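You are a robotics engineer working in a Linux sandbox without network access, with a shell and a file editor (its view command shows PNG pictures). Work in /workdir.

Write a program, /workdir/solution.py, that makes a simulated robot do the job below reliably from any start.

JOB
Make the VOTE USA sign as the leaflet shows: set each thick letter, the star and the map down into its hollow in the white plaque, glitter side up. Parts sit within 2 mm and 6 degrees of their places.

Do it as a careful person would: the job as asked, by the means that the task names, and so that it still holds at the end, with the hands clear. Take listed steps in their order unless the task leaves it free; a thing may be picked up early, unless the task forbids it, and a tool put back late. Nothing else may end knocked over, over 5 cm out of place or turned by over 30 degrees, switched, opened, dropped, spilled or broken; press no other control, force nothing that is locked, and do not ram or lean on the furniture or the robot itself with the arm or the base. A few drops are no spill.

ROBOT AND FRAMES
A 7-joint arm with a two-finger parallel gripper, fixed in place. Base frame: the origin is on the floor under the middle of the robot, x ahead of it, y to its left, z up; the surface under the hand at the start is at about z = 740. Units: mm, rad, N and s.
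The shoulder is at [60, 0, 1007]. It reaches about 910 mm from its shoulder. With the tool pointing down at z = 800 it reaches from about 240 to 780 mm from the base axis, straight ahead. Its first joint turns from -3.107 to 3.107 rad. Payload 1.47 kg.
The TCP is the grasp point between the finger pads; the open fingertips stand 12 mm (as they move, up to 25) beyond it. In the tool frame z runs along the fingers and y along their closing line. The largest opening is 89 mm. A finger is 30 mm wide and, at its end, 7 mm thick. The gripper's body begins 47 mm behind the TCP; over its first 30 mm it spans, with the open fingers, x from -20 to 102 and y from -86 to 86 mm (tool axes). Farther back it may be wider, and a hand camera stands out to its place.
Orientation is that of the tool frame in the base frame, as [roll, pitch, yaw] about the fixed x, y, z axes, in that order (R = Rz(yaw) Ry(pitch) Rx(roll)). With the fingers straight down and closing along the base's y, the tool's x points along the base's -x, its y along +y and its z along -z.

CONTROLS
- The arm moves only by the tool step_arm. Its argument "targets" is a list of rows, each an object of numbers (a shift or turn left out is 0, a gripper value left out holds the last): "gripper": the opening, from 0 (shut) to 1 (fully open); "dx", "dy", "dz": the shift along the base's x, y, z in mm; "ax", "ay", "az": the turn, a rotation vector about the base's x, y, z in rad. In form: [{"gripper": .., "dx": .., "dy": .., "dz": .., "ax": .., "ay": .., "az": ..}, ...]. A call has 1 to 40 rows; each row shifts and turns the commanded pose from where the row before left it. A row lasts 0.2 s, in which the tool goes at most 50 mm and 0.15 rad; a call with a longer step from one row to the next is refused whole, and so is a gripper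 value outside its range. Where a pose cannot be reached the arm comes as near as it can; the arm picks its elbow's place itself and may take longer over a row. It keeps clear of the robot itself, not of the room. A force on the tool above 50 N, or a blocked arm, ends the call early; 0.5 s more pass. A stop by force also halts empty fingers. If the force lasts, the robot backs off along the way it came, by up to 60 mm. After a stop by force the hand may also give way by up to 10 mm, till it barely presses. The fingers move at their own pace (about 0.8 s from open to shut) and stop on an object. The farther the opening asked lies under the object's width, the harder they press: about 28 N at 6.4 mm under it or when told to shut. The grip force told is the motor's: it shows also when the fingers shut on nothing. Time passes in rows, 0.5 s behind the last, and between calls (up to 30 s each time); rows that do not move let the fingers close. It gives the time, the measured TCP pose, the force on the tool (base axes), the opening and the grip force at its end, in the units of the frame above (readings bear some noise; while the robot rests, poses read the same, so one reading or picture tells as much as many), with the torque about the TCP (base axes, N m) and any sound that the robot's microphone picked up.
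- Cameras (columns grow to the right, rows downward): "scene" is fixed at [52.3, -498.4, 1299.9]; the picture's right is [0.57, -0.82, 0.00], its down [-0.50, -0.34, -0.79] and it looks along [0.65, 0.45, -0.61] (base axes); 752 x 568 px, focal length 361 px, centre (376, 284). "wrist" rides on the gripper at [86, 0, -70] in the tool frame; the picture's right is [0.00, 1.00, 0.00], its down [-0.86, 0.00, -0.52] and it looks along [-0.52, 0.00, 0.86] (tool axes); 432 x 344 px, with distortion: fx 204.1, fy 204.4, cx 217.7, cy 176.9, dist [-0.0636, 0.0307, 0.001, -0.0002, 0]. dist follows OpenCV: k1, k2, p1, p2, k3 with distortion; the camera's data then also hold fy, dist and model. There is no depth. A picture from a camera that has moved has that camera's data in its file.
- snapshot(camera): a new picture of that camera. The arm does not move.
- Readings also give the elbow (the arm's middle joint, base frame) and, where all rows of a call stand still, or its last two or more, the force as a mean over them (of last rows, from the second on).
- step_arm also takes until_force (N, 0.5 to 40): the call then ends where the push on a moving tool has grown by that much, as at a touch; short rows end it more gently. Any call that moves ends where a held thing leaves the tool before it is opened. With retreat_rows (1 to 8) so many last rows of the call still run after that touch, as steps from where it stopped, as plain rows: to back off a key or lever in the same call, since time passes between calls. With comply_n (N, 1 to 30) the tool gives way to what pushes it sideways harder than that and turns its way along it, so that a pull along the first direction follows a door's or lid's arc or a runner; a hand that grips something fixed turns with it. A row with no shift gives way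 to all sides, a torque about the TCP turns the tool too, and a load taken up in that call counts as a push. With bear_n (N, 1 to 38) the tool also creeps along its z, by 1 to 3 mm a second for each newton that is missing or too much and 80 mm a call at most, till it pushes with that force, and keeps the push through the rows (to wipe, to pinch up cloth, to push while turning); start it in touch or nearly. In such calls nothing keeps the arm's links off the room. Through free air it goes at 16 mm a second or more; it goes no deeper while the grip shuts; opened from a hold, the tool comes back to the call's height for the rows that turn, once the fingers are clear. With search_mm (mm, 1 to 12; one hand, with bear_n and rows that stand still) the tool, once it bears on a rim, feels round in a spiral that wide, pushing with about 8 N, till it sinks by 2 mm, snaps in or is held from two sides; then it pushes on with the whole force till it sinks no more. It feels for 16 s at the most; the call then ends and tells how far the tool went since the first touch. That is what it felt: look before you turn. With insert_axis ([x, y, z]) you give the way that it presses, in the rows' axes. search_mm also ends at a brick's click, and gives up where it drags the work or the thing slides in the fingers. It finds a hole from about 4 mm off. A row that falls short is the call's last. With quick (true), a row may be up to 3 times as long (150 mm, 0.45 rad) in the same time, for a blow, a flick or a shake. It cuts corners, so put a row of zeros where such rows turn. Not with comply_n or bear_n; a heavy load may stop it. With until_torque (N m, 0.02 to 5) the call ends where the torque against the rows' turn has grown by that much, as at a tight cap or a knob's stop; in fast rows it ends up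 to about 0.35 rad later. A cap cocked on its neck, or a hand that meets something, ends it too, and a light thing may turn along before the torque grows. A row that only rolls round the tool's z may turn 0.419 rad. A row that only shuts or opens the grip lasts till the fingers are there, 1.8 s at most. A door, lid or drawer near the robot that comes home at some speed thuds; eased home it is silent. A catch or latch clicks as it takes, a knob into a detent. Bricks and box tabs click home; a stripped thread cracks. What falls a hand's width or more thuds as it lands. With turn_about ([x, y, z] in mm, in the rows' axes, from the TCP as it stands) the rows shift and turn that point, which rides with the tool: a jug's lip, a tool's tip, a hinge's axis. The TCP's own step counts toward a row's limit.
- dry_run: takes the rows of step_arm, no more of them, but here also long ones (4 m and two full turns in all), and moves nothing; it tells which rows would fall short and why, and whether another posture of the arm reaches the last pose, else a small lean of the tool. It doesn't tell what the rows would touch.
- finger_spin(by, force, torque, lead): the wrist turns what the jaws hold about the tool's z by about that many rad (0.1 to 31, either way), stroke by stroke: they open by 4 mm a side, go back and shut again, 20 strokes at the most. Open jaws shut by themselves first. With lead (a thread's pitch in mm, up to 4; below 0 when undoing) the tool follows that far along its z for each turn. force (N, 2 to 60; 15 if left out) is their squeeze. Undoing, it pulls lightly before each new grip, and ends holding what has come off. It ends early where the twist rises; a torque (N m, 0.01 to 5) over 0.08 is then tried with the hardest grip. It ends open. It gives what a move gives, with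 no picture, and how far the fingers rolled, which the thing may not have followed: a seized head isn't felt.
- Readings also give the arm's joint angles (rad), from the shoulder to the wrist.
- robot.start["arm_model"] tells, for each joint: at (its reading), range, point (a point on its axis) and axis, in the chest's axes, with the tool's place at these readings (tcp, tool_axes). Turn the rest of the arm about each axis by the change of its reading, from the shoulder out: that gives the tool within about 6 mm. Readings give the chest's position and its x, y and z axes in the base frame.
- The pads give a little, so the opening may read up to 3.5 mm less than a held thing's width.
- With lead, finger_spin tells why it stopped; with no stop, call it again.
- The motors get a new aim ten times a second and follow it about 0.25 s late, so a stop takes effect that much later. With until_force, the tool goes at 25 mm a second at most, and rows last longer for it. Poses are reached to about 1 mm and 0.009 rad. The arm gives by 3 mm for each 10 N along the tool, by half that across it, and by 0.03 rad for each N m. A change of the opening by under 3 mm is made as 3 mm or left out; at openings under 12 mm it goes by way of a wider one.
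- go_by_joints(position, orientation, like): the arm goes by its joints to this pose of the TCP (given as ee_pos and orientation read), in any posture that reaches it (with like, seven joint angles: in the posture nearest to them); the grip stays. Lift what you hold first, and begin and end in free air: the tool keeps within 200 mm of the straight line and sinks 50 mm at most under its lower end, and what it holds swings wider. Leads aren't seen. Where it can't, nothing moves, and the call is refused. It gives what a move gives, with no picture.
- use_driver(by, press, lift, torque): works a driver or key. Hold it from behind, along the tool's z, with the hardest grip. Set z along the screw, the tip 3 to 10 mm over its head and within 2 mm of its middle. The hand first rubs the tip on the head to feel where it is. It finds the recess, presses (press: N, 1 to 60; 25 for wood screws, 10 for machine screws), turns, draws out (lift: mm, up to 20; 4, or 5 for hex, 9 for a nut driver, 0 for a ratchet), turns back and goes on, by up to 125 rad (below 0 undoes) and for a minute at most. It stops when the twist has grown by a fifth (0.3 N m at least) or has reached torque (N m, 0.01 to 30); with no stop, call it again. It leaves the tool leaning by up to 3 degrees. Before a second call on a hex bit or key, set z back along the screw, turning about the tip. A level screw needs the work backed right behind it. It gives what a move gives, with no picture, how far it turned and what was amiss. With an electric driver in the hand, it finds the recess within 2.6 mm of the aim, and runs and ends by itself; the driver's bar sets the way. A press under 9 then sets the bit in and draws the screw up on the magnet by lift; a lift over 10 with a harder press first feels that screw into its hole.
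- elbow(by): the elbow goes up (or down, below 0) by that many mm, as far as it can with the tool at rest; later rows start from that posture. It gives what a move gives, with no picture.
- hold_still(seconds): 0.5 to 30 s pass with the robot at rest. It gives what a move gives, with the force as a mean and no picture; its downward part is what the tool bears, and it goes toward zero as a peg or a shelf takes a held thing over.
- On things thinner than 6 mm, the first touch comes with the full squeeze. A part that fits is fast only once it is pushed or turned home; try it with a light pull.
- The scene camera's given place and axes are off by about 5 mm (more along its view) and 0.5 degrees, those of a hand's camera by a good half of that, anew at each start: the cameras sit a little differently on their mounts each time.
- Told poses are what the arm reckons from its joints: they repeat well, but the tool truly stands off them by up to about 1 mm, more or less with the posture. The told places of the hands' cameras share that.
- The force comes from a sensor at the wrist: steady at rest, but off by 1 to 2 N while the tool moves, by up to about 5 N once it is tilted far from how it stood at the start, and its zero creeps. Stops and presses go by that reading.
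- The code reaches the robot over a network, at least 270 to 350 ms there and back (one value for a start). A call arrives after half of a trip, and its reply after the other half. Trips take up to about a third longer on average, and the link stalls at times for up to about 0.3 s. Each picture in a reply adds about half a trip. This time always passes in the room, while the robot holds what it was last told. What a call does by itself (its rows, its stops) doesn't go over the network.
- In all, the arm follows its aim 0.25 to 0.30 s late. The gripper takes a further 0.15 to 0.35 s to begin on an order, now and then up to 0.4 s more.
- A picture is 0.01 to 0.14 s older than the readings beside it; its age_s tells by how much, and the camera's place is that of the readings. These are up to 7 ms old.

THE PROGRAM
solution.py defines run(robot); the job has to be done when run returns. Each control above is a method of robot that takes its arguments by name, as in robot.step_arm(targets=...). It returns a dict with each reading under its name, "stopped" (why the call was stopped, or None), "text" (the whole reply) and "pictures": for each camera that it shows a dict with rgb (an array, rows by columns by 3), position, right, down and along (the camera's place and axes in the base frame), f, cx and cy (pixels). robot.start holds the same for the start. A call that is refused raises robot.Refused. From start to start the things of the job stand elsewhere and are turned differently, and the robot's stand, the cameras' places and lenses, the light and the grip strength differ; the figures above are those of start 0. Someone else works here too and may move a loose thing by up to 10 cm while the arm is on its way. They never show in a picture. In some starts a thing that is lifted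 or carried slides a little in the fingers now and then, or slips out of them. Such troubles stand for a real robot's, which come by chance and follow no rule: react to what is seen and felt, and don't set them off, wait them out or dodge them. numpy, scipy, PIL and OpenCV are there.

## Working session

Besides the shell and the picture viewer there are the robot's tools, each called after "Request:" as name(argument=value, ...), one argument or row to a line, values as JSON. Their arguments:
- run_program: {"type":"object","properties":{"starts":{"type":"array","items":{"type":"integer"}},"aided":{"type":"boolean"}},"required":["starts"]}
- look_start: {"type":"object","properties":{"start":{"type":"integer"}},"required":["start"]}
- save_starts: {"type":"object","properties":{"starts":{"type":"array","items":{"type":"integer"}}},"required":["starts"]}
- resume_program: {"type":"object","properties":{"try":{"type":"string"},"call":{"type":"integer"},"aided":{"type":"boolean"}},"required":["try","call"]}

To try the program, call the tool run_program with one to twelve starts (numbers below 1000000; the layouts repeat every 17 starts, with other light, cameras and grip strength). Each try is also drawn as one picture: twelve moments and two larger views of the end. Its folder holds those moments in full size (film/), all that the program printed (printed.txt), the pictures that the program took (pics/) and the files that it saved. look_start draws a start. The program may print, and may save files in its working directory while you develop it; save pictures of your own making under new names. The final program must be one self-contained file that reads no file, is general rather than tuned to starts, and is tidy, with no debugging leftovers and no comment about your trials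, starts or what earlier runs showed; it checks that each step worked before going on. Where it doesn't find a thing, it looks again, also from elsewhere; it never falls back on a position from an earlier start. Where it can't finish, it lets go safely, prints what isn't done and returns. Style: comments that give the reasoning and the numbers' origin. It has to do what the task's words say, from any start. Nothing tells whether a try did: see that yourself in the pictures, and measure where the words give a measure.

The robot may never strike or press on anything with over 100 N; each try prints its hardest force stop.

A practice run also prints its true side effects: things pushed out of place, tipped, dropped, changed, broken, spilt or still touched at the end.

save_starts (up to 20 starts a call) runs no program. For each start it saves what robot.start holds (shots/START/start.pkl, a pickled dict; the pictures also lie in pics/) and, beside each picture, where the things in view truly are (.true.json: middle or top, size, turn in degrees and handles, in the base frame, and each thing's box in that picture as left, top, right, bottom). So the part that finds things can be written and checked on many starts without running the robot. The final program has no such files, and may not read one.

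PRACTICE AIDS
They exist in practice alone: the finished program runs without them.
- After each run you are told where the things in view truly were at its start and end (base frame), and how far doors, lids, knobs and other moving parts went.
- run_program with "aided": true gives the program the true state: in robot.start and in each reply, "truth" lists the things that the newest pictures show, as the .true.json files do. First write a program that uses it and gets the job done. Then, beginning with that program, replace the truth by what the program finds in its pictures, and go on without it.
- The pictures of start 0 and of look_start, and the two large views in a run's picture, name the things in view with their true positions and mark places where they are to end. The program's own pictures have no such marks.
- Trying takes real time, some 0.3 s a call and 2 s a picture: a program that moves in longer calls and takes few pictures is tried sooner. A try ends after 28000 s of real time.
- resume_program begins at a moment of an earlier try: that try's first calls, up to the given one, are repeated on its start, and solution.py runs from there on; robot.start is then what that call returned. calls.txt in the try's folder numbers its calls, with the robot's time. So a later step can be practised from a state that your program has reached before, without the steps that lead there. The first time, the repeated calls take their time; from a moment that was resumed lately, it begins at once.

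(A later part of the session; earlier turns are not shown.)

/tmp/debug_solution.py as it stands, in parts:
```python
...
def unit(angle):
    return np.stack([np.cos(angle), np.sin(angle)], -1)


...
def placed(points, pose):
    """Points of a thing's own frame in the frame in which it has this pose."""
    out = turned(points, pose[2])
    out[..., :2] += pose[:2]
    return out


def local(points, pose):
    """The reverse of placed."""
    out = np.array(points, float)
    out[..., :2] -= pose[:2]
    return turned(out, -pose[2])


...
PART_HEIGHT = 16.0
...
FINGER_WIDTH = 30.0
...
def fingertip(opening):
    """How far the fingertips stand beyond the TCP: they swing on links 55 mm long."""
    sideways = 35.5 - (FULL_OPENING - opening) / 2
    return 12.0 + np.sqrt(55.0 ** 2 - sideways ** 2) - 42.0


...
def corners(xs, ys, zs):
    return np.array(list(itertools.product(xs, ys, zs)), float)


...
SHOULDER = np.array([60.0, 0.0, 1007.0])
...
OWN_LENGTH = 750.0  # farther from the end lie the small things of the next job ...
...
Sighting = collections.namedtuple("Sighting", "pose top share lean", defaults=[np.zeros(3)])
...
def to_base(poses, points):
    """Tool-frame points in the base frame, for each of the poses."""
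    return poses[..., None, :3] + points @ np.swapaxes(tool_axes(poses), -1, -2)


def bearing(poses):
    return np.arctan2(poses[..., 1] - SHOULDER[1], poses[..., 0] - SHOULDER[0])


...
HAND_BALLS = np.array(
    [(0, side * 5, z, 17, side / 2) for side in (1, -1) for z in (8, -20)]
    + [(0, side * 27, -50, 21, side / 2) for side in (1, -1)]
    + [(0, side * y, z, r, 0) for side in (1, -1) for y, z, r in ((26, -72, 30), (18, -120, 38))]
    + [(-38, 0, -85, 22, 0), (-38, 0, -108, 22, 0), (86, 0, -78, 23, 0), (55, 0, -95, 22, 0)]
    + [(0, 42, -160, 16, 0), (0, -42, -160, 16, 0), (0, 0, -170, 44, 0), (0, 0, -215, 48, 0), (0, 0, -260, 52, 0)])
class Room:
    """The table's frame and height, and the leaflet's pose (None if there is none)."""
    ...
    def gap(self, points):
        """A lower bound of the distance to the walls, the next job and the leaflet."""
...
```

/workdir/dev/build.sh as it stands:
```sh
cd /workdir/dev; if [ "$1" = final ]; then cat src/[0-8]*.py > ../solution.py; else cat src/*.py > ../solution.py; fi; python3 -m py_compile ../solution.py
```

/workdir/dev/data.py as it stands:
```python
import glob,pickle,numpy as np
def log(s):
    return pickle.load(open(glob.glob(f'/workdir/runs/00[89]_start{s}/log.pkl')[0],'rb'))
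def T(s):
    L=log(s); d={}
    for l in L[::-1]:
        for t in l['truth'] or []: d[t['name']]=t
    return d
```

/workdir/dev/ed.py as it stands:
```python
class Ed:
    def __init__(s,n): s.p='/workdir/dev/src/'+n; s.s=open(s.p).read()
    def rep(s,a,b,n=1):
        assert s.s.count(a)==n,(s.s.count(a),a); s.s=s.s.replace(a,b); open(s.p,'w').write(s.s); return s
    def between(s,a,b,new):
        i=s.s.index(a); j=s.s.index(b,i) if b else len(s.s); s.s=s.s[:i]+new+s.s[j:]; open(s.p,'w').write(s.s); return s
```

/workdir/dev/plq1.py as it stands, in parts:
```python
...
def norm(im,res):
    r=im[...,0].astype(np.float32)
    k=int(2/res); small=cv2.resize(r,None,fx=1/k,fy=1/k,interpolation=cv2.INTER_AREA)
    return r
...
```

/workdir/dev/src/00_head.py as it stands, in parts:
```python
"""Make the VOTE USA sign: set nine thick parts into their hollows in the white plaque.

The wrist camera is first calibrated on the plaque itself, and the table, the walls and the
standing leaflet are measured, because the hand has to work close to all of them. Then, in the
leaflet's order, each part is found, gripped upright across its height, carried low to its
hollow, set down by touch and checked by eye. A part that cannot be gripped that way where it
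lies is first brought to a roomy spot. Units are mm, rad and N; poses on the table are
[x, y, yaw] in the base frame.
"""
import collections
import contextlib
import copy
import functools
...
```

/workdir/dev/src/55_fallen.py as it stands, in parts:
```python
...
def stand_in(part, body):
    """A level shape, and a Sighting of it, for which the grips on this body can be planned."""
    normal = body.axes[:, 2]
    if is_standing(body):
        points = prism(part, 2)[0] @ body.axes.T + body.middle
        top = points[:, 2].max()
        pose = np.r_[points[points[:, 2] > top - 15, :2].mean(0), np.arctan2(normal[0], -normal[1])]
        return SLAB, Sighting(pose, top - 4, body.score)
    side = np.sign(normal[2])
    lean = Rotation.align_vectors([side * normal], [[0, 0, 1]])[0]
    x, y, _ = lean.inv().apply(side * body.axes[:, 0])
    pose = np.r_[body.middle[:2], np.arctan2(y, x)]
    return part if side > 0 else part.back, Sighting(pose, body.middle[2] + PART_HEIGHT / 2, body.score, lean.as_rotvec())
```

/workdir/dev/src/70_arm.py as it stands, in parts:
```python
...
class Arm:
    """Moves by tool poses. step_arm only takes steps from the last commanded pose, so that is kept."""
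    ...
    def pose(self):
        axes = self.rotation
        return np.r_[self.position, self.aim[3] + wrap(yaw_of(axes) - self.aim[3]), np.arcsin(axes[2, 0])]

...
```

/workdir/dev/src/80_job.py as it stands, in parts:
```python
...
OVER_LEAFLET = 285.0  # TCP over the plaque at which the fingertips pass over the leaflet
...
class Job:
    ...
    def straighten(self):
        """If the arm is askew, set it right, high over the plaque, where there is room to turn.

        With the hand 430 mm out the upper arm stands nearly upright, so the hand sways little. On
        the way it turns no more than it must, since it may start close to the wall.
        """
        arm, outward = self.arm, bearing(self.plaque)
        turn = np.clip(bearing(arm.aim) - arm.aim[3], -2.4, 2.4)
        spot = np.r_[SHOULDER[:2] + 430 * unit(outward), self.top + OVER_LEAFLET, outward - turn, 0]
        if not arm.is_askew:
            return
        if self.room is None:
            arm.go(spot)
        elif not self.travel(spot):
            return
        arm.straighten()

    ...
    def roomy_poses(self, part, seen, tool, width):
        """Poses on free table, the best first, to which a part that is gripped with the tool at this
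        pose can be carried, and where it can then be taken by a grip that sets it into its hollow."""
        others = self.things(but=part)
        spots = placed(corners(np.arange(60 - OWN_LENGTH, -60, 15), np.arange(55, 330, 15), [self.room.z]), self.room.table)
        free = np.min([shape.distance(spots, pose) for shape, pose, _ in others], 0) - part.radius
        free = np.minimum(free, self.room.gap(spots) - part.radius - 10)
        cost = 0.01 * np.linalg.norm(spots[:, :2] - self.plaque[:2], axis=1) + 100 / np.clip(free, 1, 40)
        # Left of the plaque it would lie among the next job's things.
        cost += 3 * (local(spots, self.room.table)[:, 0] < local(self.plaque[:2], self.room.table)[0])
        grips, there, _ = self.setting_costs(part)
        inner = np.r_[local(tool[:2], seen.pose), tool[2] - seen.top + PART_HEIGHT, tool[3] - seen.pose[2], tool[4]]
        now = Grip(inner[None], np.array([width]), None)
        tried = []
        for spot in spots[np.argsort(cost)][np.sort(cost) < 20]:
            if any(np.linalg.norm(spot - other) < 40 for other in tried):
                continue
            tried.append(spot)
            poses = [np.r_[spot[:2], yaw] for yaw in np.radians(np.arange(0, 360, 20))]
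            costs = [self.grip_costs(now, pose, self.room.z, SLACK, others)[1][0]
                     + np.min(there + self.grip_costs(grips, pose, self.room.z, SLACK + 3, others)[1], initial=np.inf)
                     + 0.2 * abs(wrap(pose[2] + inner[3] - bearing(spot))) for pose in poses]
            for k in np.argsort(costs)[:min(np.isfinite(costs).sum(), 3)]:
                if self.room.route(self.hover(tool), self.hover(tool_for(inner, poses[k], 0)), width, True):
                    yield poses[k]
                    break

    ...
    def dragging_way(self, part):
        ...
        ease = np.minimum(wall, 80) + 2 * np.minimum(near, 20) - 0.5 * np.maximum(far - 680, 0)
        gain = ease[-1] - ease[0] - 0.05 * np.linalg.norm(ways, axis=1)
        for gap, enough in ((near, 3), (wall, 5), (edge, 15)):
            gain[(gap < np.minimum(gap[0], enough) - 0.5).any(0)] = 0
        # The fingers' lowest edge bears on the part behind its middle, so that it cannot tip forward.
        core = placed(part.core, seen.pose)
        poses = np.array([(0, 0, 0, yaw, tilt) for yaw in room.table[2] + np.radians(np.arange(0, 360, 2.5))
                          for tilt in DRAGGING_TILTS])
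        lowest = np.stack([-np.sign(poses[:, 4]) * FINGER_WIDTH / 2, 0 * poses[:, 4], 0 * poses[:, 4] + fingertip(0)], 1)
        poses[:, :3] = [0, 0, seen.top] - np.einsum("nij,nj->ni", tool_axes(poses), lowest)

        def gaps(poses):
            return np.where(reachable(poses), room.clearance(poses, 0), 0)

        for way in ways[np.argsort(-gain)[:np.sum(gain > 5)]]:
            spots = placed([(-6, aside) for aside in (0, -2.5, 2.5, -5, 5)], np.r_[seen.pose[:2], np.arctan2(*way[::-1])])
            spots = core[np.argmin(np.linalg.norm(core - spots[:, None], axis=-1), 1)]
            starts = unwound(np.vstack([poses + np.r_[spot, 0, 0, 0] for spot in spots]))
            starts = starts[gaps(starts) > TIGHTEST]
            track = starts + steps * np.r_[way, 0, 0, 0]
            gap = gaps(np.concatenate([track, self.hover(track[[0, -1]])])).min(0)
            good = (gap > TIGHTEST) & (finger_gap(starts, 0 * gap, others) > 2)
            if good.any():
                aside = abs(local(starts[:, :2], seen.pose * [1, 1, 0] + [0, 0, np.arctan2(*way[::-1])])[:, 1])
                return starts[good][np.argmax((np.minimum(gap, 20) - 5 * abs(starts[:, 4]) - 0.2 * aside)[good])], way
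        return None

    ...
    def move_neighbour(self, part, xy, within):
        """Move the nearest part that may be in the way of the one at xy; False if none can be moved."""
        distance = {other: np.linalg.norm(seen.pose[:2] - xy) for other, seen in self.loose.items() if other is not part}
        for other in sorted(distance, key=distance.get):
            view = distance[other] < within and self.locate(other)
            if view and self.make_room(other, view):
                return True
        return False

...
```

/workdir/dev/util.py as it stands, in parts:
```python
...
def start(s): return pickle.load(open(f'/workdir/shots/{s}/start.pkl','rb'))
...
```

Request:
run_program(
  starts=[105,4],
  aided=true,
)

```text
start 105: the program ran to its end; ended at 128 s after 83 calls; force stops 0; side effects: none; picture: runs/042_start105/film.png
truly, at the start (base frame, mm): sign plaque middle [327.0, 485.0, 749.0], turned -49.0 degrees; thick v letter middle [679.0, 193.0, 748.0], turned -15.0 degrees; thick o letter middle [506.0, 266.0, 748.0], turned -40.0 degrees; thick t letter middle [260.0, 381.0, 748.0], turned -168.0 degrees; thick e letter middle [552.0, 123.0, 748.0], turned 128.0 degrees; thick u letter middle [549.0, 326.0, 748.0], turned 12.0 degrees; thick s letter middle [459.0, 350.0, 748.0], turned 9.0 degrees; thick a letter middle [416.0, 256.0, 748.0], turned 3.0 degrees; thick red star middle [788.0, 315.0, 748.0], turned -167.0 degrees; thick glitter map inlay middle [572.0, 214.0, 748.0], turned -53.0 degrees
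truly, at the end (base frame, mm): sign plaque middle [327.0, 485.0, 749.0], turned -49.0 degrees; thick v letter middle [679.0, 193.0, 748.0], turned -15.0 degrees; thick o letter middle [506.0, 266.0, 748.0], turned -40.0 degrees; thick t letter middle [260.0, 381.0, 748.0], turned -168.0 degrees; thick e letter middle [552.0, 123.0, 748.0], turned 128.0 degrees; thick u letter middle [549.0, 326.0, 748.0], turned 12.0 degrees; thick s letter middle [459.0, 350.0, 748.0], turned 9.0 degrees; thick a letter middle [416.0, 256.0, 748.0], turned 3.0 degrees; thick glitter map inlay middle [572.0, 214.0, 748.0], turned -53.0 degrees; sign leaflet middle [604.0, 518.0, 873.0], turned -47.0 degrees; clamp frame middle [117.0, 739.0, 757.0], turned -43.0 degrees; frame rest middle [117.0, 739.0, 746.0], turned -45.0 degrees
0.86 0.14 0.86 0.41 0.86 0.70 0.86 0.14 0.86 0.11 0.86 0.11 [ 1.5  1.1 -2.1  2.1  0.9  1.7  2.4] [ 1.9  1.  -2.3  2.3  0.7  1.7  1.7] [ 1.9  1.  -2.3  2.3  0.7  1.7  0.6] [ 1.9  1.  -2.3  2.3  0.7  1.7 -0.7] [ 1.9  1.1 -2.3  2.3  0.7  1.7 -2. ] [ 1.9  1.1 -2.3  2.3  0.7  1.7 -2. ] [ 0.6  0.2  0.6  1.6 -0.1  1.4  2.5] [ 0.5  0.2  0.7  1.6 -0.1  1.4  1.5] [ 0.4  0.2  0.8  1.6 -0.2  1.4  0.6] [ 0.8  0.2  0.3  1.6 -0.1  1.4 -0.4] [ 0.7  0.2  0.4  1.6 -0.1  1.4 -1.3] [ 0.7  0.2  0.4  1.6 -0.1  1.4 -2.3]    62 STOP go/spot_plaque/run [-0.04  0.29 -0.2  -0.06  0.  ] [-0.2, -0.2, -0.2] 88.8  reach

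   91 STOP UNTWIST [ 2.05  1.58 -2.36  1.87  1.3   2.31 -2.29] [ 0.08 -0.28  0.88  2.    0.21  1.33 -0.18] [ 0.1   0.4  -0.3  -1.31  0.  ]

start 4: the program ran to its end; ended at 80 s after 53 calls; force stops 0; side effects: none; picture: runs/042_start4/film.png
truly, at the start (base frame, mm): sign plaque middle [294.0, 409.0, 749.0], turned -45.0 degrees; thick v letter middle [652.0, 171.0, 748.0], turned -132.0 degrees; thick o letter middle [364.0, 129.0, 748.0], turned -69.0 degrees; thick t letter middle [404.0, 227.0, 748.0], turned 68.0 degrees; thick e letter middle [503.0, 67.0, 748.0], turned -146.0 degrees; thick u letter middle [537.0, 233.0, 748.0], turned -34.0 degrees; thick s letter middle [169.0, 339.0, 748.0], turned -62.0 degrees; thick a letter middle [282.0, 230.0, 748.0], turned -19.0 degrees; thick red star middle [727.0, 290.0, 748.0], turned 73.0 degrees; thick glitter map inlay middle [497.0, 162.0, 748.0], turned -40.0 degrees
truly, at the end (base frame, mm): sign plaque middle [294.0, 409.0, 749.0], turned -45.0 degrees; thick v letter middle [652.0, 171.0, 748.0], turned -132.0 degrees; thick o letter middle [364.0, 129.0, 748.0], turned -69.0 degrees; thick t letter middle [404.0, 227.0, 748.0], turned 68.0 degrees; thick e letter middle [503.0, 67.0, 748.0], turned -146.0 degrees; thick u letter middle [537.0, 233.0, 748.0], turned -34.0 degrees; thick s letter middle [169.0, 339.0, 748.0], turned -62.0 degrees; thick a letter middle [282.0, 230.0, 748.0], turned -19.0 degrees; thick red star middle [727.0, 290.0, 748.0], turned 73.0 degrees; thick glitter map inlay middle [497.0, 162.0, 748.0], turned -40.0 degrees; sign leaflet middle [432.0, 531.0, 873.0], turned -46.0 degrees; thumb nut middle [-1.0, 552.0, 746.0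], turned -45.0 degrees
0.90 0.14 0.90 0.50 0.90 0.72 0.90 0.72 0.90 0.72 0.90 0.72 [-1.2 -0.8  0.8  2.4  0.5  1.4  2.5] [-0.3 -0.6  0.1  2.3  0.1  1.4  2.3] [-0.1 -0.6 -0.1  2.3 -0.   1.4  1.3] [-0.1 -0.6 -0.   2.3 -0.   1.4  1.3] [-0.1 -0.6 -0.   2.3 -0.   1.4  1.3] [-0.1 -0.6 -0.   2.3 -0.   1.4  1.3] [ 0.1 -0.2  0.9  2.   0.2  1.3  2.3] [ 0.2 -0.2  0.8  2.   0.1  1.3  1.3] [ 0.3 -0.2  0.7  2.   0.1  1.3  0.4] [ 0.4 -0.2  0.6  2.   0.1  1.3 -0.5] [ 0.5 -0.1  0.5  2.   0.1  1.3 -1.5] [ 0.6 -0.1  0.5  2.   0.1  1.3 -2.5]    27 STOP go/spot_plaque/run [-0.01 -0.03  0.5  -0.61  0.  ] [-0.8, 0.2, 0.0] 88.8 stopped in row 2: the force on the tool changed by as much as was asked; the commanded pose now lies on the row's li
   35 STOP go/spot_plaque/run [-0.61  0.27 -0.4  -0.63  0.  ] [0.1, 0.3, -0.2] 88.8 stopped in row 2: the force on the tool changed by as much as was asked; the commanded pose now lies on the row's li
   44 STOP go/spot_plaque/run [ 0.49  0.17 -0.6  -0.72  0.  ] [-0.1, 0.1, -0.2] 88.8 stopped in row 2: the force on the tool changed by as much as was asked; the commanded pose now lies on the row's l
```

```bash
cd /workdir/dev; sh build.sh; cat src/20_view.py src/40_room.py; awk 'length>120{print FILENAME":"FNR": "length}' src/[0-8]*.py; python3 -m pyflakes --version
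```

```text
# ---------------------------------------------------------------- the hand's shape (tool frame)

FINGER_WIDTH = 30.0
FINGER_END = 7.0  # thickness of a finger's last 13 mm; above that it is twice as thick
FULL_OPENING = 88.9


def fingertip(opening):
    """How far the fingertips stand beyond the TCP: they swing on links 55 mm long."""
    sideways = 35.5 - (FULL_OPENING - opening) / 2
    return 12.0 + np.sqrt(55.0 ** 2 - sideways ** 2) - 42.0


def yaw_of(axes):
    """The direction in which the camera stands out from a tool with this rotation matrix."""
    return np.arctan2(axes[0, 1], -axes[1, 1])


def corners(xs, ys, zs):
    return np.array(list(itertools.product(xs, ys, zs)), float)


def finger_blocks(opening):
    """Convex blocks that cover both fingers and their links, as measured in pictures."""
    inner, tip, half = opening / 2, fingertip(opening), FINGER_WIDTH / 2
    blocks = [corners((-half, half), (inner, inner + FINGER_END), (tip, tip - 38)),
              corners((-half, half), (inner, inner + 2 * FINGER_END), (tip - 12, tip - 45)),
              np.vstack([corners((-19, 19), (inner + 2, inner + 19), (tip - 38,)),
                         corners((-19, 19), (8, inner + 50), (-52,))])]
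    return blocks + [block * [1, -1, 1] for block in blocks]


# ---------------------------------------------------------------- pictures


class View:
    """One picture and the camera that took it.

    mount corrects the told camera pose: a shift (mm) and a turn (in 1/200 rad, so that both act
    alike at working distance) in the camera's own axes. hand is the tool's position, rotation and
    opening, for blanking out the fingers.
    """

    def __init__(self, picture, mount=np.zeros(6), hand=None):
        self.rgb = np.asarray(picture["rgb"], np.float32)
        self.told = np.asarray(picture["position"], float)
        self.told_axes = np.array([picture["right"], picture["down"], picture["along"]], float).T
        self.focal = np.array([picture["f"], picture.get("fy", picture["f"])], float)
        # The told centre counts from the picture's corner, array indices from a pixel's middle.
        self.centre = np.array([picture["cx"], picture["cy"]], float) - 0.5
        self.dist = picture.get("dist", np.zeros(5))
        self.hand = hand
        self.set_mount(mount)

    def pose(self, mount):
        return (self.told + self.told_axes @ mount[:3],
                self.told_axes @ Rotation.from_rotvec(mount[3:] / 200).as_matrix())

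    def set_mount(self, mount):
        self.position, self.axes = self.pose(mount)
        blind = np.zeros(self.rgb.shape[:2], np.uint8)
        if self.hand:
            position, rotation, opening = self.hand
            for block in finger_blocks(opening):
                pixels = self.project(block @ rotation.T + position, limit=np.inf)
                cv2.fillConvexPoly(blind, cv2.convexHull(np.round(pixels).astype(np.int32)), 1)
            blind[-16:] = 1  # the gripper's body
            margin = 5 if mount.any() else 25  # before calibration the fingers' place is vague
            blind = cv2.dilate(blind, np.ones((margin, margin), np.uint8))
        self.clear = np.pad(1 - blind[2:-2, 2:-2], 2).astype(np.float32)

    def without(self, points):
        """The same view, but blind where a convex thing with these corners stands."""
        view = copy.copy(self)
        hull = cv2.convexHull(np.round(self.project(points, limit=np.inf)).astype(np.int32))
        view.clear = cv2.fillConvexPoly(self.clear.copy(), hull, 0)
        return view

    def project(self, points, mount=None, limit=3.0):
        """Pixels of base-frame points; those behind or far beside the camera get -1000."""
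        position, axes = (self.position, self.axes) if mount is None else self.pose(mount)
        q = (points - position) @ axes
        depth = np.maximum(q[..., 2], 1.0)
        x, y = q[..., 0] / depth, q[..., 1] / depth
        outside = (q[..., 2] < 1) | (x * x + y * y > limit)
        r2 = np.minimum(x * x + y * y, 3.0)
        k1, k2, p1, p2, k3 = self.dist
        gain = 1 + r2 * (k1 + r2 * (k2 + r2 * k3))
        bent = np.stack([x * gain + 2 * p1 * x * y + p2 * (r2 + 2 * x * x),
                         y * gain + 2 * p2 * x * y + p1 * (r2 + 2 * y * y)], -1)
        return np.where(outside[..., None], -1000.0, bent * self.focal + self.centre)

    def sees(self, pixels):
        return cv2.remap(self.clear, np.float32(pixels), None, cv2.INTER_NEAREST) > 0.5

    def whiteness(self):
        """High on white only: hollows, parts and the table each lack at least one colour."""
        return np.log(self.rgb.min(axis=2) + 20)

    def light(self):
        """Linear red, 1 on white. The lens blurs linear light, so edges lie true only in that."""
        return (self.rgb[..., 0] / max(np.percentile(self.rgb[..., 0], 97), 1)) ** 2


def sample(image, pixels):
    return cv2.remap(image, np.float32(pixels), None, cv2.INTER_CUBIC,
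                     borderMode=cv2.BORDER_REPLICATE)


def correlate(image, kernel):
    return cv2.filter2D(np.float32(image), -1, np.float32(kernel), borderType=cv2.BORDER_CONSTANT)


def best_yaws(yaws, scores_at):
    best, best_yaw = -np.inf, 0.0
    for yaw in yaws:
        scores = scores_at(yaw)
        best, best_yaw = np.maximum(best, scores), np.where(scores > best, yaw, best_yaw)
    return best, best_yaw


class Grid:
    """A square of base-frame points on which pictures are laid out as seen from above.
    It is level, or turned about its middle by the rotation vector lean."""

    def __init__(self, centre, half, res, z, lean=np.zeros(3)):
        steps = np.arange(-int(half / res), int(half / res) + 1) * res
        flat = at_height(np.stack(np.meshgrid(steps, steps), -1), 0)
        self.points = flat @ Rotation.from_rotvec(lean).as_matrix().T + np.r_[centre[:2], z]
        self.xy, self.res, self.lean = self.points[..., :2], res, lean

    def rises(self, view, image, floor, blur=1.0):
        """Which way the image rises at each point, and where the view sees the grid at all.

        The vectors have length 1 on a clear edge and fade where the step is under floor, so that
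        neither the light nor a glare decides how well a shape matches.
        """
        pixels = view.project(self.points)
        seen = ndimage.binary_erosion(view.sees(pixels), iterations=2)
        flat = cv2.GaussianBlur(sample(image, pixels), (0, 0), blur)
        slope = np.stack(np.gradient(flat)[::-1], -1) * (2.5 * blur)  # a sharp step's height
        size = np.sqrt(np.sum(slope ** 2, -1, keepdims=True) + floor ** 2)
        return slope / size * seen[..., None], seen

    def lines(self, views, floor):
        """The edges in the grid's plane, whichever side is lighter, as complex numbers of twice
        their angle. Such an edge falls on the same points in all views; others smear."""
        total, count = 0, 0.5
        for view, colour in itertools.product(views, range(3)):
            rises, seen = self.rises(view, np.log(view.rgb[..., colour] + 20), floor)
            total, count = total + (rises @ [1, 1j]) ** 2, count + seen
        return total / count

    def match(self, rises, shape, yaws):
        """For each point, the best score up to 1 of a shape that is higher inside, and its yaw.

        The score is the mean rise across the outline. By the divergence theorem that equals a sum
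        over the shape's area, which makes it a single correlation per yaw.
        """
        source = -np.gradient(rises[..., 0], axis=1) - np.gradient(rises[..., 1], axis=0)
        length = len(shape.edge(self.res)[0])
        return best_yaws(yaws, lambda yaw: correlate(source, shape.stencil(yaw, self.res) / length))

    def match_lines(self, lines, shape, yaws):
        """The same for a shape that is lighter or darker than what is round it, and plain inside."""
        def score(yaw):
            stencil = shape.stencil(yaw, self.res)
            slope = np.gradient(stencil, axis=1) + 1j * np.gradient(stencil, axis=0)
            outline = slope ** 2 / (abs(slope) + 1e-6) / abs(slope).sum()
            inside = cv2.erode(stencil, np.ones((3, 3)))
            return (correlate(lines.real, outline.real) + correlate(lines.imag, outline.imag)
                    - 0.5 * correlate(abs(lines), inside / inside.sum()))

        return best_yaws(yaws, score)

    def peak(self, score, yaw):
        at = np.unravel_index(np.argmax(score), score.shape)
        return np.r_[self.xy[at], yaw[at]], float(score[at])


def find_steps(view, image, draw, points, normals, reach):
    """Look across an outline, up to reach pixels, for the steepest fall along its normals.

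    draw turns outline points into pixels. Gives the pixels found, the normals in the picture,
    the height of each step, and which points could be seen.
    """
    at = draw(points)
    along = draw(points + 0.1 * normals[:, ::-1] * [1, -1]) - at
    across = along[:, ::-1] * [1, -1] / (np.linalg.norm(along, axis=1, keepdims=True) + 1e-9)
    across *= np.sign(np.sum(across * (draw(points + 0.1 * normals) - at), 1, keepdims=True))
    offsets = np.arange(-reach - 1, reach + 1.01, 0.25)
    pixels = at[:, None] + offsets[:, None] * across[:, None]
    profile = sample(image, pixels)
    fall = profile[:, :-8] - profile[:, 8:]  # over two pixels
    rows, k = np.arange(len(at)), np.argmax(fall, 1)
    inner = np.clip(k, 1, fall.shape[1] - 2)
    before, top, after = (fall[rows, inner + i] for i in (-1, 0, 1))
    offset = offsets[inner + 4] + 0.125 * (before - after) / np.minimum(before - 2 * top + after, -1e-6)
    return at + offset[:, None] * across, across, top * (k == inner), view.sees(pixels).all(1)


def fit_outline(shots, draw, guess, freedom, reaches, floor):
    """Fit the parameters of draw(view, points, parameters) to the edges in several pictures.

    shots lists (view, image, points, normals). freedom tells how far each parameter may stray from
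    the guess at the cost of one pixel's error; steps under floor are ignored. Gives the
    parameters and, for each shot, the number of points seen and of those that lie on an edge.
    """
    # One more parameter takes up the pixels by which blur and glow swell a bright thing.
    prior, stiffness = np.r_[guess, 0.0], 1 / np.r_[freedom, 0.3] ** 2
    x = prior.copy()
    for reach in reaches:
        marks = []
        for view, image, points, normals in shots:
            found, across, step, seen = find_steps(
                view, image, lambda p: draw(view, p, x[:-1]), points, normals, reach)
            good = seen & (step > floor)
            marks.append((view, points[good], found[good], across[good], seen.sum()))

        def misses(y):
            return [np.sum((draw(view, points, y[:-1]) - found) * across, 1) + y[-1]
                    for view, points, found, across, _ in marks]

        miss = np.concatenate(misses(x))
        slopes = np.stack([np.concatenate(misses(x + 1e-3 * nudge)) - miss
                           for nudge in np.eye(len(x))], 1) / 1e-3
        change = np.zeros(len(x))
        for _ in range(6):  # Gauss-Newton with Cauchy weights, which let wrong edges fade
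            weighted = slopes.T / (1 + ((miss + slopes @ change) * 5 / reach) ** 2)
            change = -np.linalg.solve(weighted @ slopes + np.diag(stiffness),
                                      weighted @ miss + stiffness * (x - prior))
        x = x + change
    counts = [(mark[4], np.sum(abs(miss) < 0.8)) for mark, miss in zip(marks, misses(x))]
    return x[:-1], np.array(counts)


def draw_level(view, points, x):
    """For a level outline with the parameters x, y, yaw, height and perhaps the camera's mount."""
    return view.project(at_height(placed(points, x), x[3]), x[4:] if len(x) > 4 else None)


# ---------------------------------------------------------------- the room
# Things are told in the table's frame: its origin is the front right corner, u runs to the right
# along the front edge and v to the back.

SHOULDER = np.array([60.0, 0.0, 1007.0])
TABLE_DEPTH = 500.0
WALL_GAP = 20.0  # between the table's end and the side wall
OWN_LENGTH = 750.0  # farther from the end lie the small things of the next job ...
NEXT_JOB = (870.0, 150.0)  # ... and from here on its tall ones, with a bound for their height
LEAFLET_SIZE = (420.0, 297.0)  # an A3 sheet ...
LEAFLET_LEAN = np.radians(27)  # ... on a stand that leans back


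def line_votes(views, centre, plaque, z):
    """Points of the table's plane, away from the plaque, that lie on edges, with their Grid.lines."""
    grid = Grid(centre, 750, 3, z)
    votes = grid.lines(views, 0.08)
    keep = (abs(votes) > 0.3) & (abs(local(grid.xy, plaque)) > PLAQUE_RIM.max(0) + 25).any(-1)
    return grid.xy[keep], votes[keep]


def best_line(xy, votes, angle, low, high):
    """The longest table edge with this normal between two offsets: its offset and its length.

    The normal points onto the table, which is bare, so other edges just beyond count against it.
    """
    agree = abs(wrap(np.angle(votes) - 2 * angle)) < 0.3
    bins = np.arange(low, max(high, low + 1) + 21)
    length, busy = (ndimage.gaussian_filter1d(np.histogram(chosen @ unit(angle), bins)[0] * 9.0, 2.5)
                    for chosen in (xy[agree], xy))  # each point stands for 9 mm2
    length = length[:-20] - 0.5 * busy[20:]
    return bins[np.argmax(length)] + 0.5, length.max()


def find_front(views, plaque, z):
    """The table's front edge, the longest line between the robot and the plaque, as a frame whose
    origin is abreast of the plaque; None if there is no such line."""
    xy, votes = line_votes(views, plaque, plaque, z)

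    def line(yaw):
        back = unit(yaw + np.pi / 2)
        return best_line(xy, votes, yaw + np.pi / 2, max(SHOULDER[:2] @ back, plaque[:2] @ back - 450),
                         plaque[:2] @ back - 20)

    yaw = np.arctan2(*(plaque[:2] - SHOULDER[:2])[::-1]) - np.pi / 2
    for spread, step in ((75, 0.5), (0.6, 0.1)):
        yaw = max(yaw + np.radians(np.arange(-spread, spread, step)), key=lambda a: line(a)[1])
    offset, length = line(yaw)
    return np.r_[turned([plaque[:2] @ unit(yaw), offset], yaw), yaw] if length > 250 else None


def find_end(views, front, plaque, z):
    """The table's frame, from the longest crosswise line right of the plaque; or None."""
    xy, votes = line_votes(views, placed([300, 200], front), plaque, z)
    depth = local(xy, front)[:, 1]
    on_table = (depth > 0) & (depth < 300)
    left = front[2] + np.pi
    origin, nearest = front[:2] @ unit(left), np.min(placed(PLAQUE_RIM, plaque) @ unit(left))
    offset, length = best_line(xy[on_table], votes[on_table], left, origin - 900, nearest - 25)
    return compose(front, [origin - offset, 0, 0]) if length > 80 else None


def leaning(points):
    """Points of the leaflet's face in the frame of the middle of its bottom edge."""
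    up = points[..., 1]
    return np.stack([points[..., 0], up * np.sin(LEAFLET_LEAN), up * np.cos(LEAFLET_LEAN)], -1)


def find_leaflet(views, table, z):
    """The pose of the leaflet's bottom edge, from where its white face is outlined; or None."""
    width, height = LEAFLET_SIZE
    face = np.array([[-width / 2, 0], [width / 2, 0], [width / 2, height], [-width / 2, height]])
    points, normals = trace(face, 25)
    lower = points[:, 1] < height / 2  # higher up it stands against the pale wall
    points, normals = points[lower], normals[lower]
    probes = leaning(np.stack([points - 5 * normals, points + 5 * normals])) + [0, 0, z]
    spots = placed(corners(np.arange(-750, -200, 5), np.arange(150, 420, 5), [0]), table)
    best, best_score = None, 0.25
    for yaw in table[2] + np.radians(np.arange(-6, 6.1, 2)):
        inside, outside = turned(probes, yaw)[:, None] + spots[:, None]
        total, count = 0, 20
        for view in views:
            image, a, b = view.whiteness(), view.project(inside), view.project(outside)
            seen = view.sees(a) & view.sees(b)
            total = total + np.sum(np.tanh((sample(image, a) - sample(image, b)) / 0.3) * seen, 1)
            count = count + seen.sum(1)
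        score = total / count
        if score.max() > best_score:
            best, best_score = np.r_[spots[np.argmax(score), :2], yaw], score.max()
    if best is None:
        return None
    shots = [(view, view.light(), points, normals) for view in views]
    return fit_outline(shots, lambda view, p, x: view.project(placed(leaning(p), x) + [0, 0, z]),
                       best, [5, 5, 0.03], (4, 2), WHITE_STEP)[0]

src/55_fallen.py:154: 122
src/80_job.py:347: 124
src/80_job.py:404: 121
src/80_job.py:411: 122
src/80_job.py:573: 121
python3.13: No module named pyflakes
```

```bash
cd /workdir/dev; cat > t50.py <<'E'
from lib import *
import json
rooms=pickle.load(open('rooms.pkl','rb')); out=[]
for f in sorted(glob.glob('/workdir/shots/*/start.pkl'),key=lambda f:int(f.split('/')[3])):
    s=pickle.load(open(f,'rb')); n=int(f.split('/')[3]); r=Room(*rooms[n%17][0]); pl=rooms[n%17][1]
    class Rb: start=s
    a=Arm(Rb); high=758+OVER_LEAFLET; p0=a.aim; p1=np.r_[p0[:2],max(high,p0[2]),p0[3:]]; o=bearing(pl); t=bearing(p0)-p0[3]
    p2=np.r_[SHOULDER[:2]+430*unit(o),high,o-np.clip(t,-2.4,2.4),0] if a.is_askew else np.r_[pl[:2]-30*unit(o),high,o-np.sign(t)*2.4,0]
    def cl(P):
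        spread=np.multiply.outer(88.,HAND_BALLS[:,4:]*[0,1,0]); return (r.gap(to_base(P,HAND_BALLS[:,:3]+spread))-HAND_BALLS[:,3]).min(-1)
    c=cl(np.vstack([np.linspace(p0,p1,4),np.linspace(p1,p2,40)])); out.append((round(c.min()),round(c[0]),n,a.is_askew,int(c.argmin())))
print(sorted(out)[:25])
E
python3 t50.py
```

```text
[(-16, -16, 1048, False, 0), (-12, -12, 1021, False, 0), (-11, -11, 1030, np.True_, 0), (1, 1, 4, np.True_, 0), (1, 1, 1018, False, 0), (2, 2, 1015, False, 0), (2, 2, 1055, False, 0), (4, 4, 5, np.True_, 0), (6, 6, 1057, np.True_, 0), (10, 10, 14, False, 0), (11, 11, 1023, np.True_, 0), (11, 11, 1061, False, 0), (14, 14, 1064, np.True_, 0), (15, 15, 1013, np.True_, 0), (18, 18, 1019, np.True_, 0), (19, 19, 3, np.True_, 0), (33, 33, 1054, False, 0), (45, 45, 1040, np.True_, 0), (46, 46, 1034, False, 0), (48, 48, 1079, np.True_, 0), (51, 51, 1033, np.True_, 0), (61, 61, 1041, np.True_, 0), (68, 68, 1071, np.True_, 0), (70, 70, 1042, np.True_, 0), (80, 80, 1070, np.True_, 0)]
```

```bash
cd /workdir/dev; cat > /tmp/e.py <<'E'
from ed import Ed
e=Ed('00_head.py')
e.between('"""Make the VOTE','import collections','''"""Make the VOTE USA sign: set nine thick parts into their hollows in the white plaque.

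The wrist camera is first calibrated on the plaque itself, and the table, the walls and the
standing leaflet are measured, because the hand has to work close to all of them. Then, in the
leaflet's order, each part is found, gripped by its sides, carried low to its hollow, set down by
touch, and felt to sit at the right height. A part that cannot be gripped that way where it lies
is first brought to a roomy spot. One that slips out of the fingers is looked for, taken off what
it fell on and, if need be, turned glitter side up again.

Units are mm, rad and N; poses on the table are [x, y, yaw] in the base frame.
"""
''')
e=Ed('55_fallen.py')
e.rep('''    return part if side > 0 else part.back, Sighting(pose, body.middle[2] + PART_HEIGHT / 2, body.score, lean.as_rotvec())''',
'''    seen = Sighting(pose, body.middle[2] + PART_HEIGHT / 2, body.score, lean.as_rotvec())
    return part if side > 0 else part.back, seen''')
e=Ed('80_job.py')
e.rep('''        spots = placed(corners(np.arange(60 - OWN_LENGTH, -60, 15), np.arange(55, 330, 15), [self.room.z]), self.room.table)
''','''        spots = corners(np.arange(60 - OWN_LENGTH, -60, 15), np.arange(55, 330, 15), [self.room.z])
        spots = placed(spots, self.room.table)
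''')
e.rep('''        lowest = np.stack([-np.sign(poses[:, 4]) * FINGER_WIDTH / 2, 0 * poses[:, 4], 0 * poses[:, 4] + fingertip(0)], 1)
''','''        lowest = np.outer(np.sign(poses[:, 4]), [-FINGER_WIDTH / 2, 0, 0]) + [0, 0, fingertip(0)]
''')
e.rep('''            spots = placed([(-6, aside) for aside in (0, -2.5, 2.5, -5, 5)], np.r_[seen.pose[:2], np.arctan2(*way[::-1])])
''','''            ahead = np.r_[seen.pose[:2], np.arctan2(way[1], way[0])]
            spots = placed([(-6, aside) for aside in (0, -2.5, 2.5, -5, 5)], ahead)
''')
e.rep('''abs(local(starts[:, :2], seen.pose * [1, 1, 0] + [0, 0, np.arctan2(*way[::-1])])[:, 1])''','''abs(local(starts[:, :2], ahead)[:, 1])''')
e.rep('''        distance = {other: np.linalg.norm(seen.pose[:2] - xy) for other, seen in self.loose.items() if other is not part}
''','''        distance = {other: np.linalg.norm(seen.pose[:2] - xy)
                    for other, seen in self.loose.items() if other is not part}
''')
e.rep('''        arm, outward = self.arm, bearing(self.plaque)
        turn = np.clip(bearing(arm.aim) - arm.aim[3], -2.4, 2.4)
        spot = np.r_[SHOULDER[:2] + 430 * unit(outward), self.top + OVER_LEAFLET, outward - turn, 0]
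        if not arm.is_askew:
            return
        if self.room is None:
''','''        arm, outward = self.arm, bearing(self.plaque)
        if not arm.is_askew:
            return
        turn = np.clip(bearing(arm.aim) - arm.aim[3], -2.4, 2.4)
        spot = np.r_[SHOULDER[:2] + 430 * unit(outward), self.top + OVER_LEAFLET, outward - turn, 0]
        if self.room is None:
''')
E
PYTHONPATH=. python3 /tmp/e.py; sh build.sh; awk 'length>120{print FILENAME":"FNR": "length}' src/[0-8]*.py; cp -r src /tmp/src_posture
```

```text
(no output)
```

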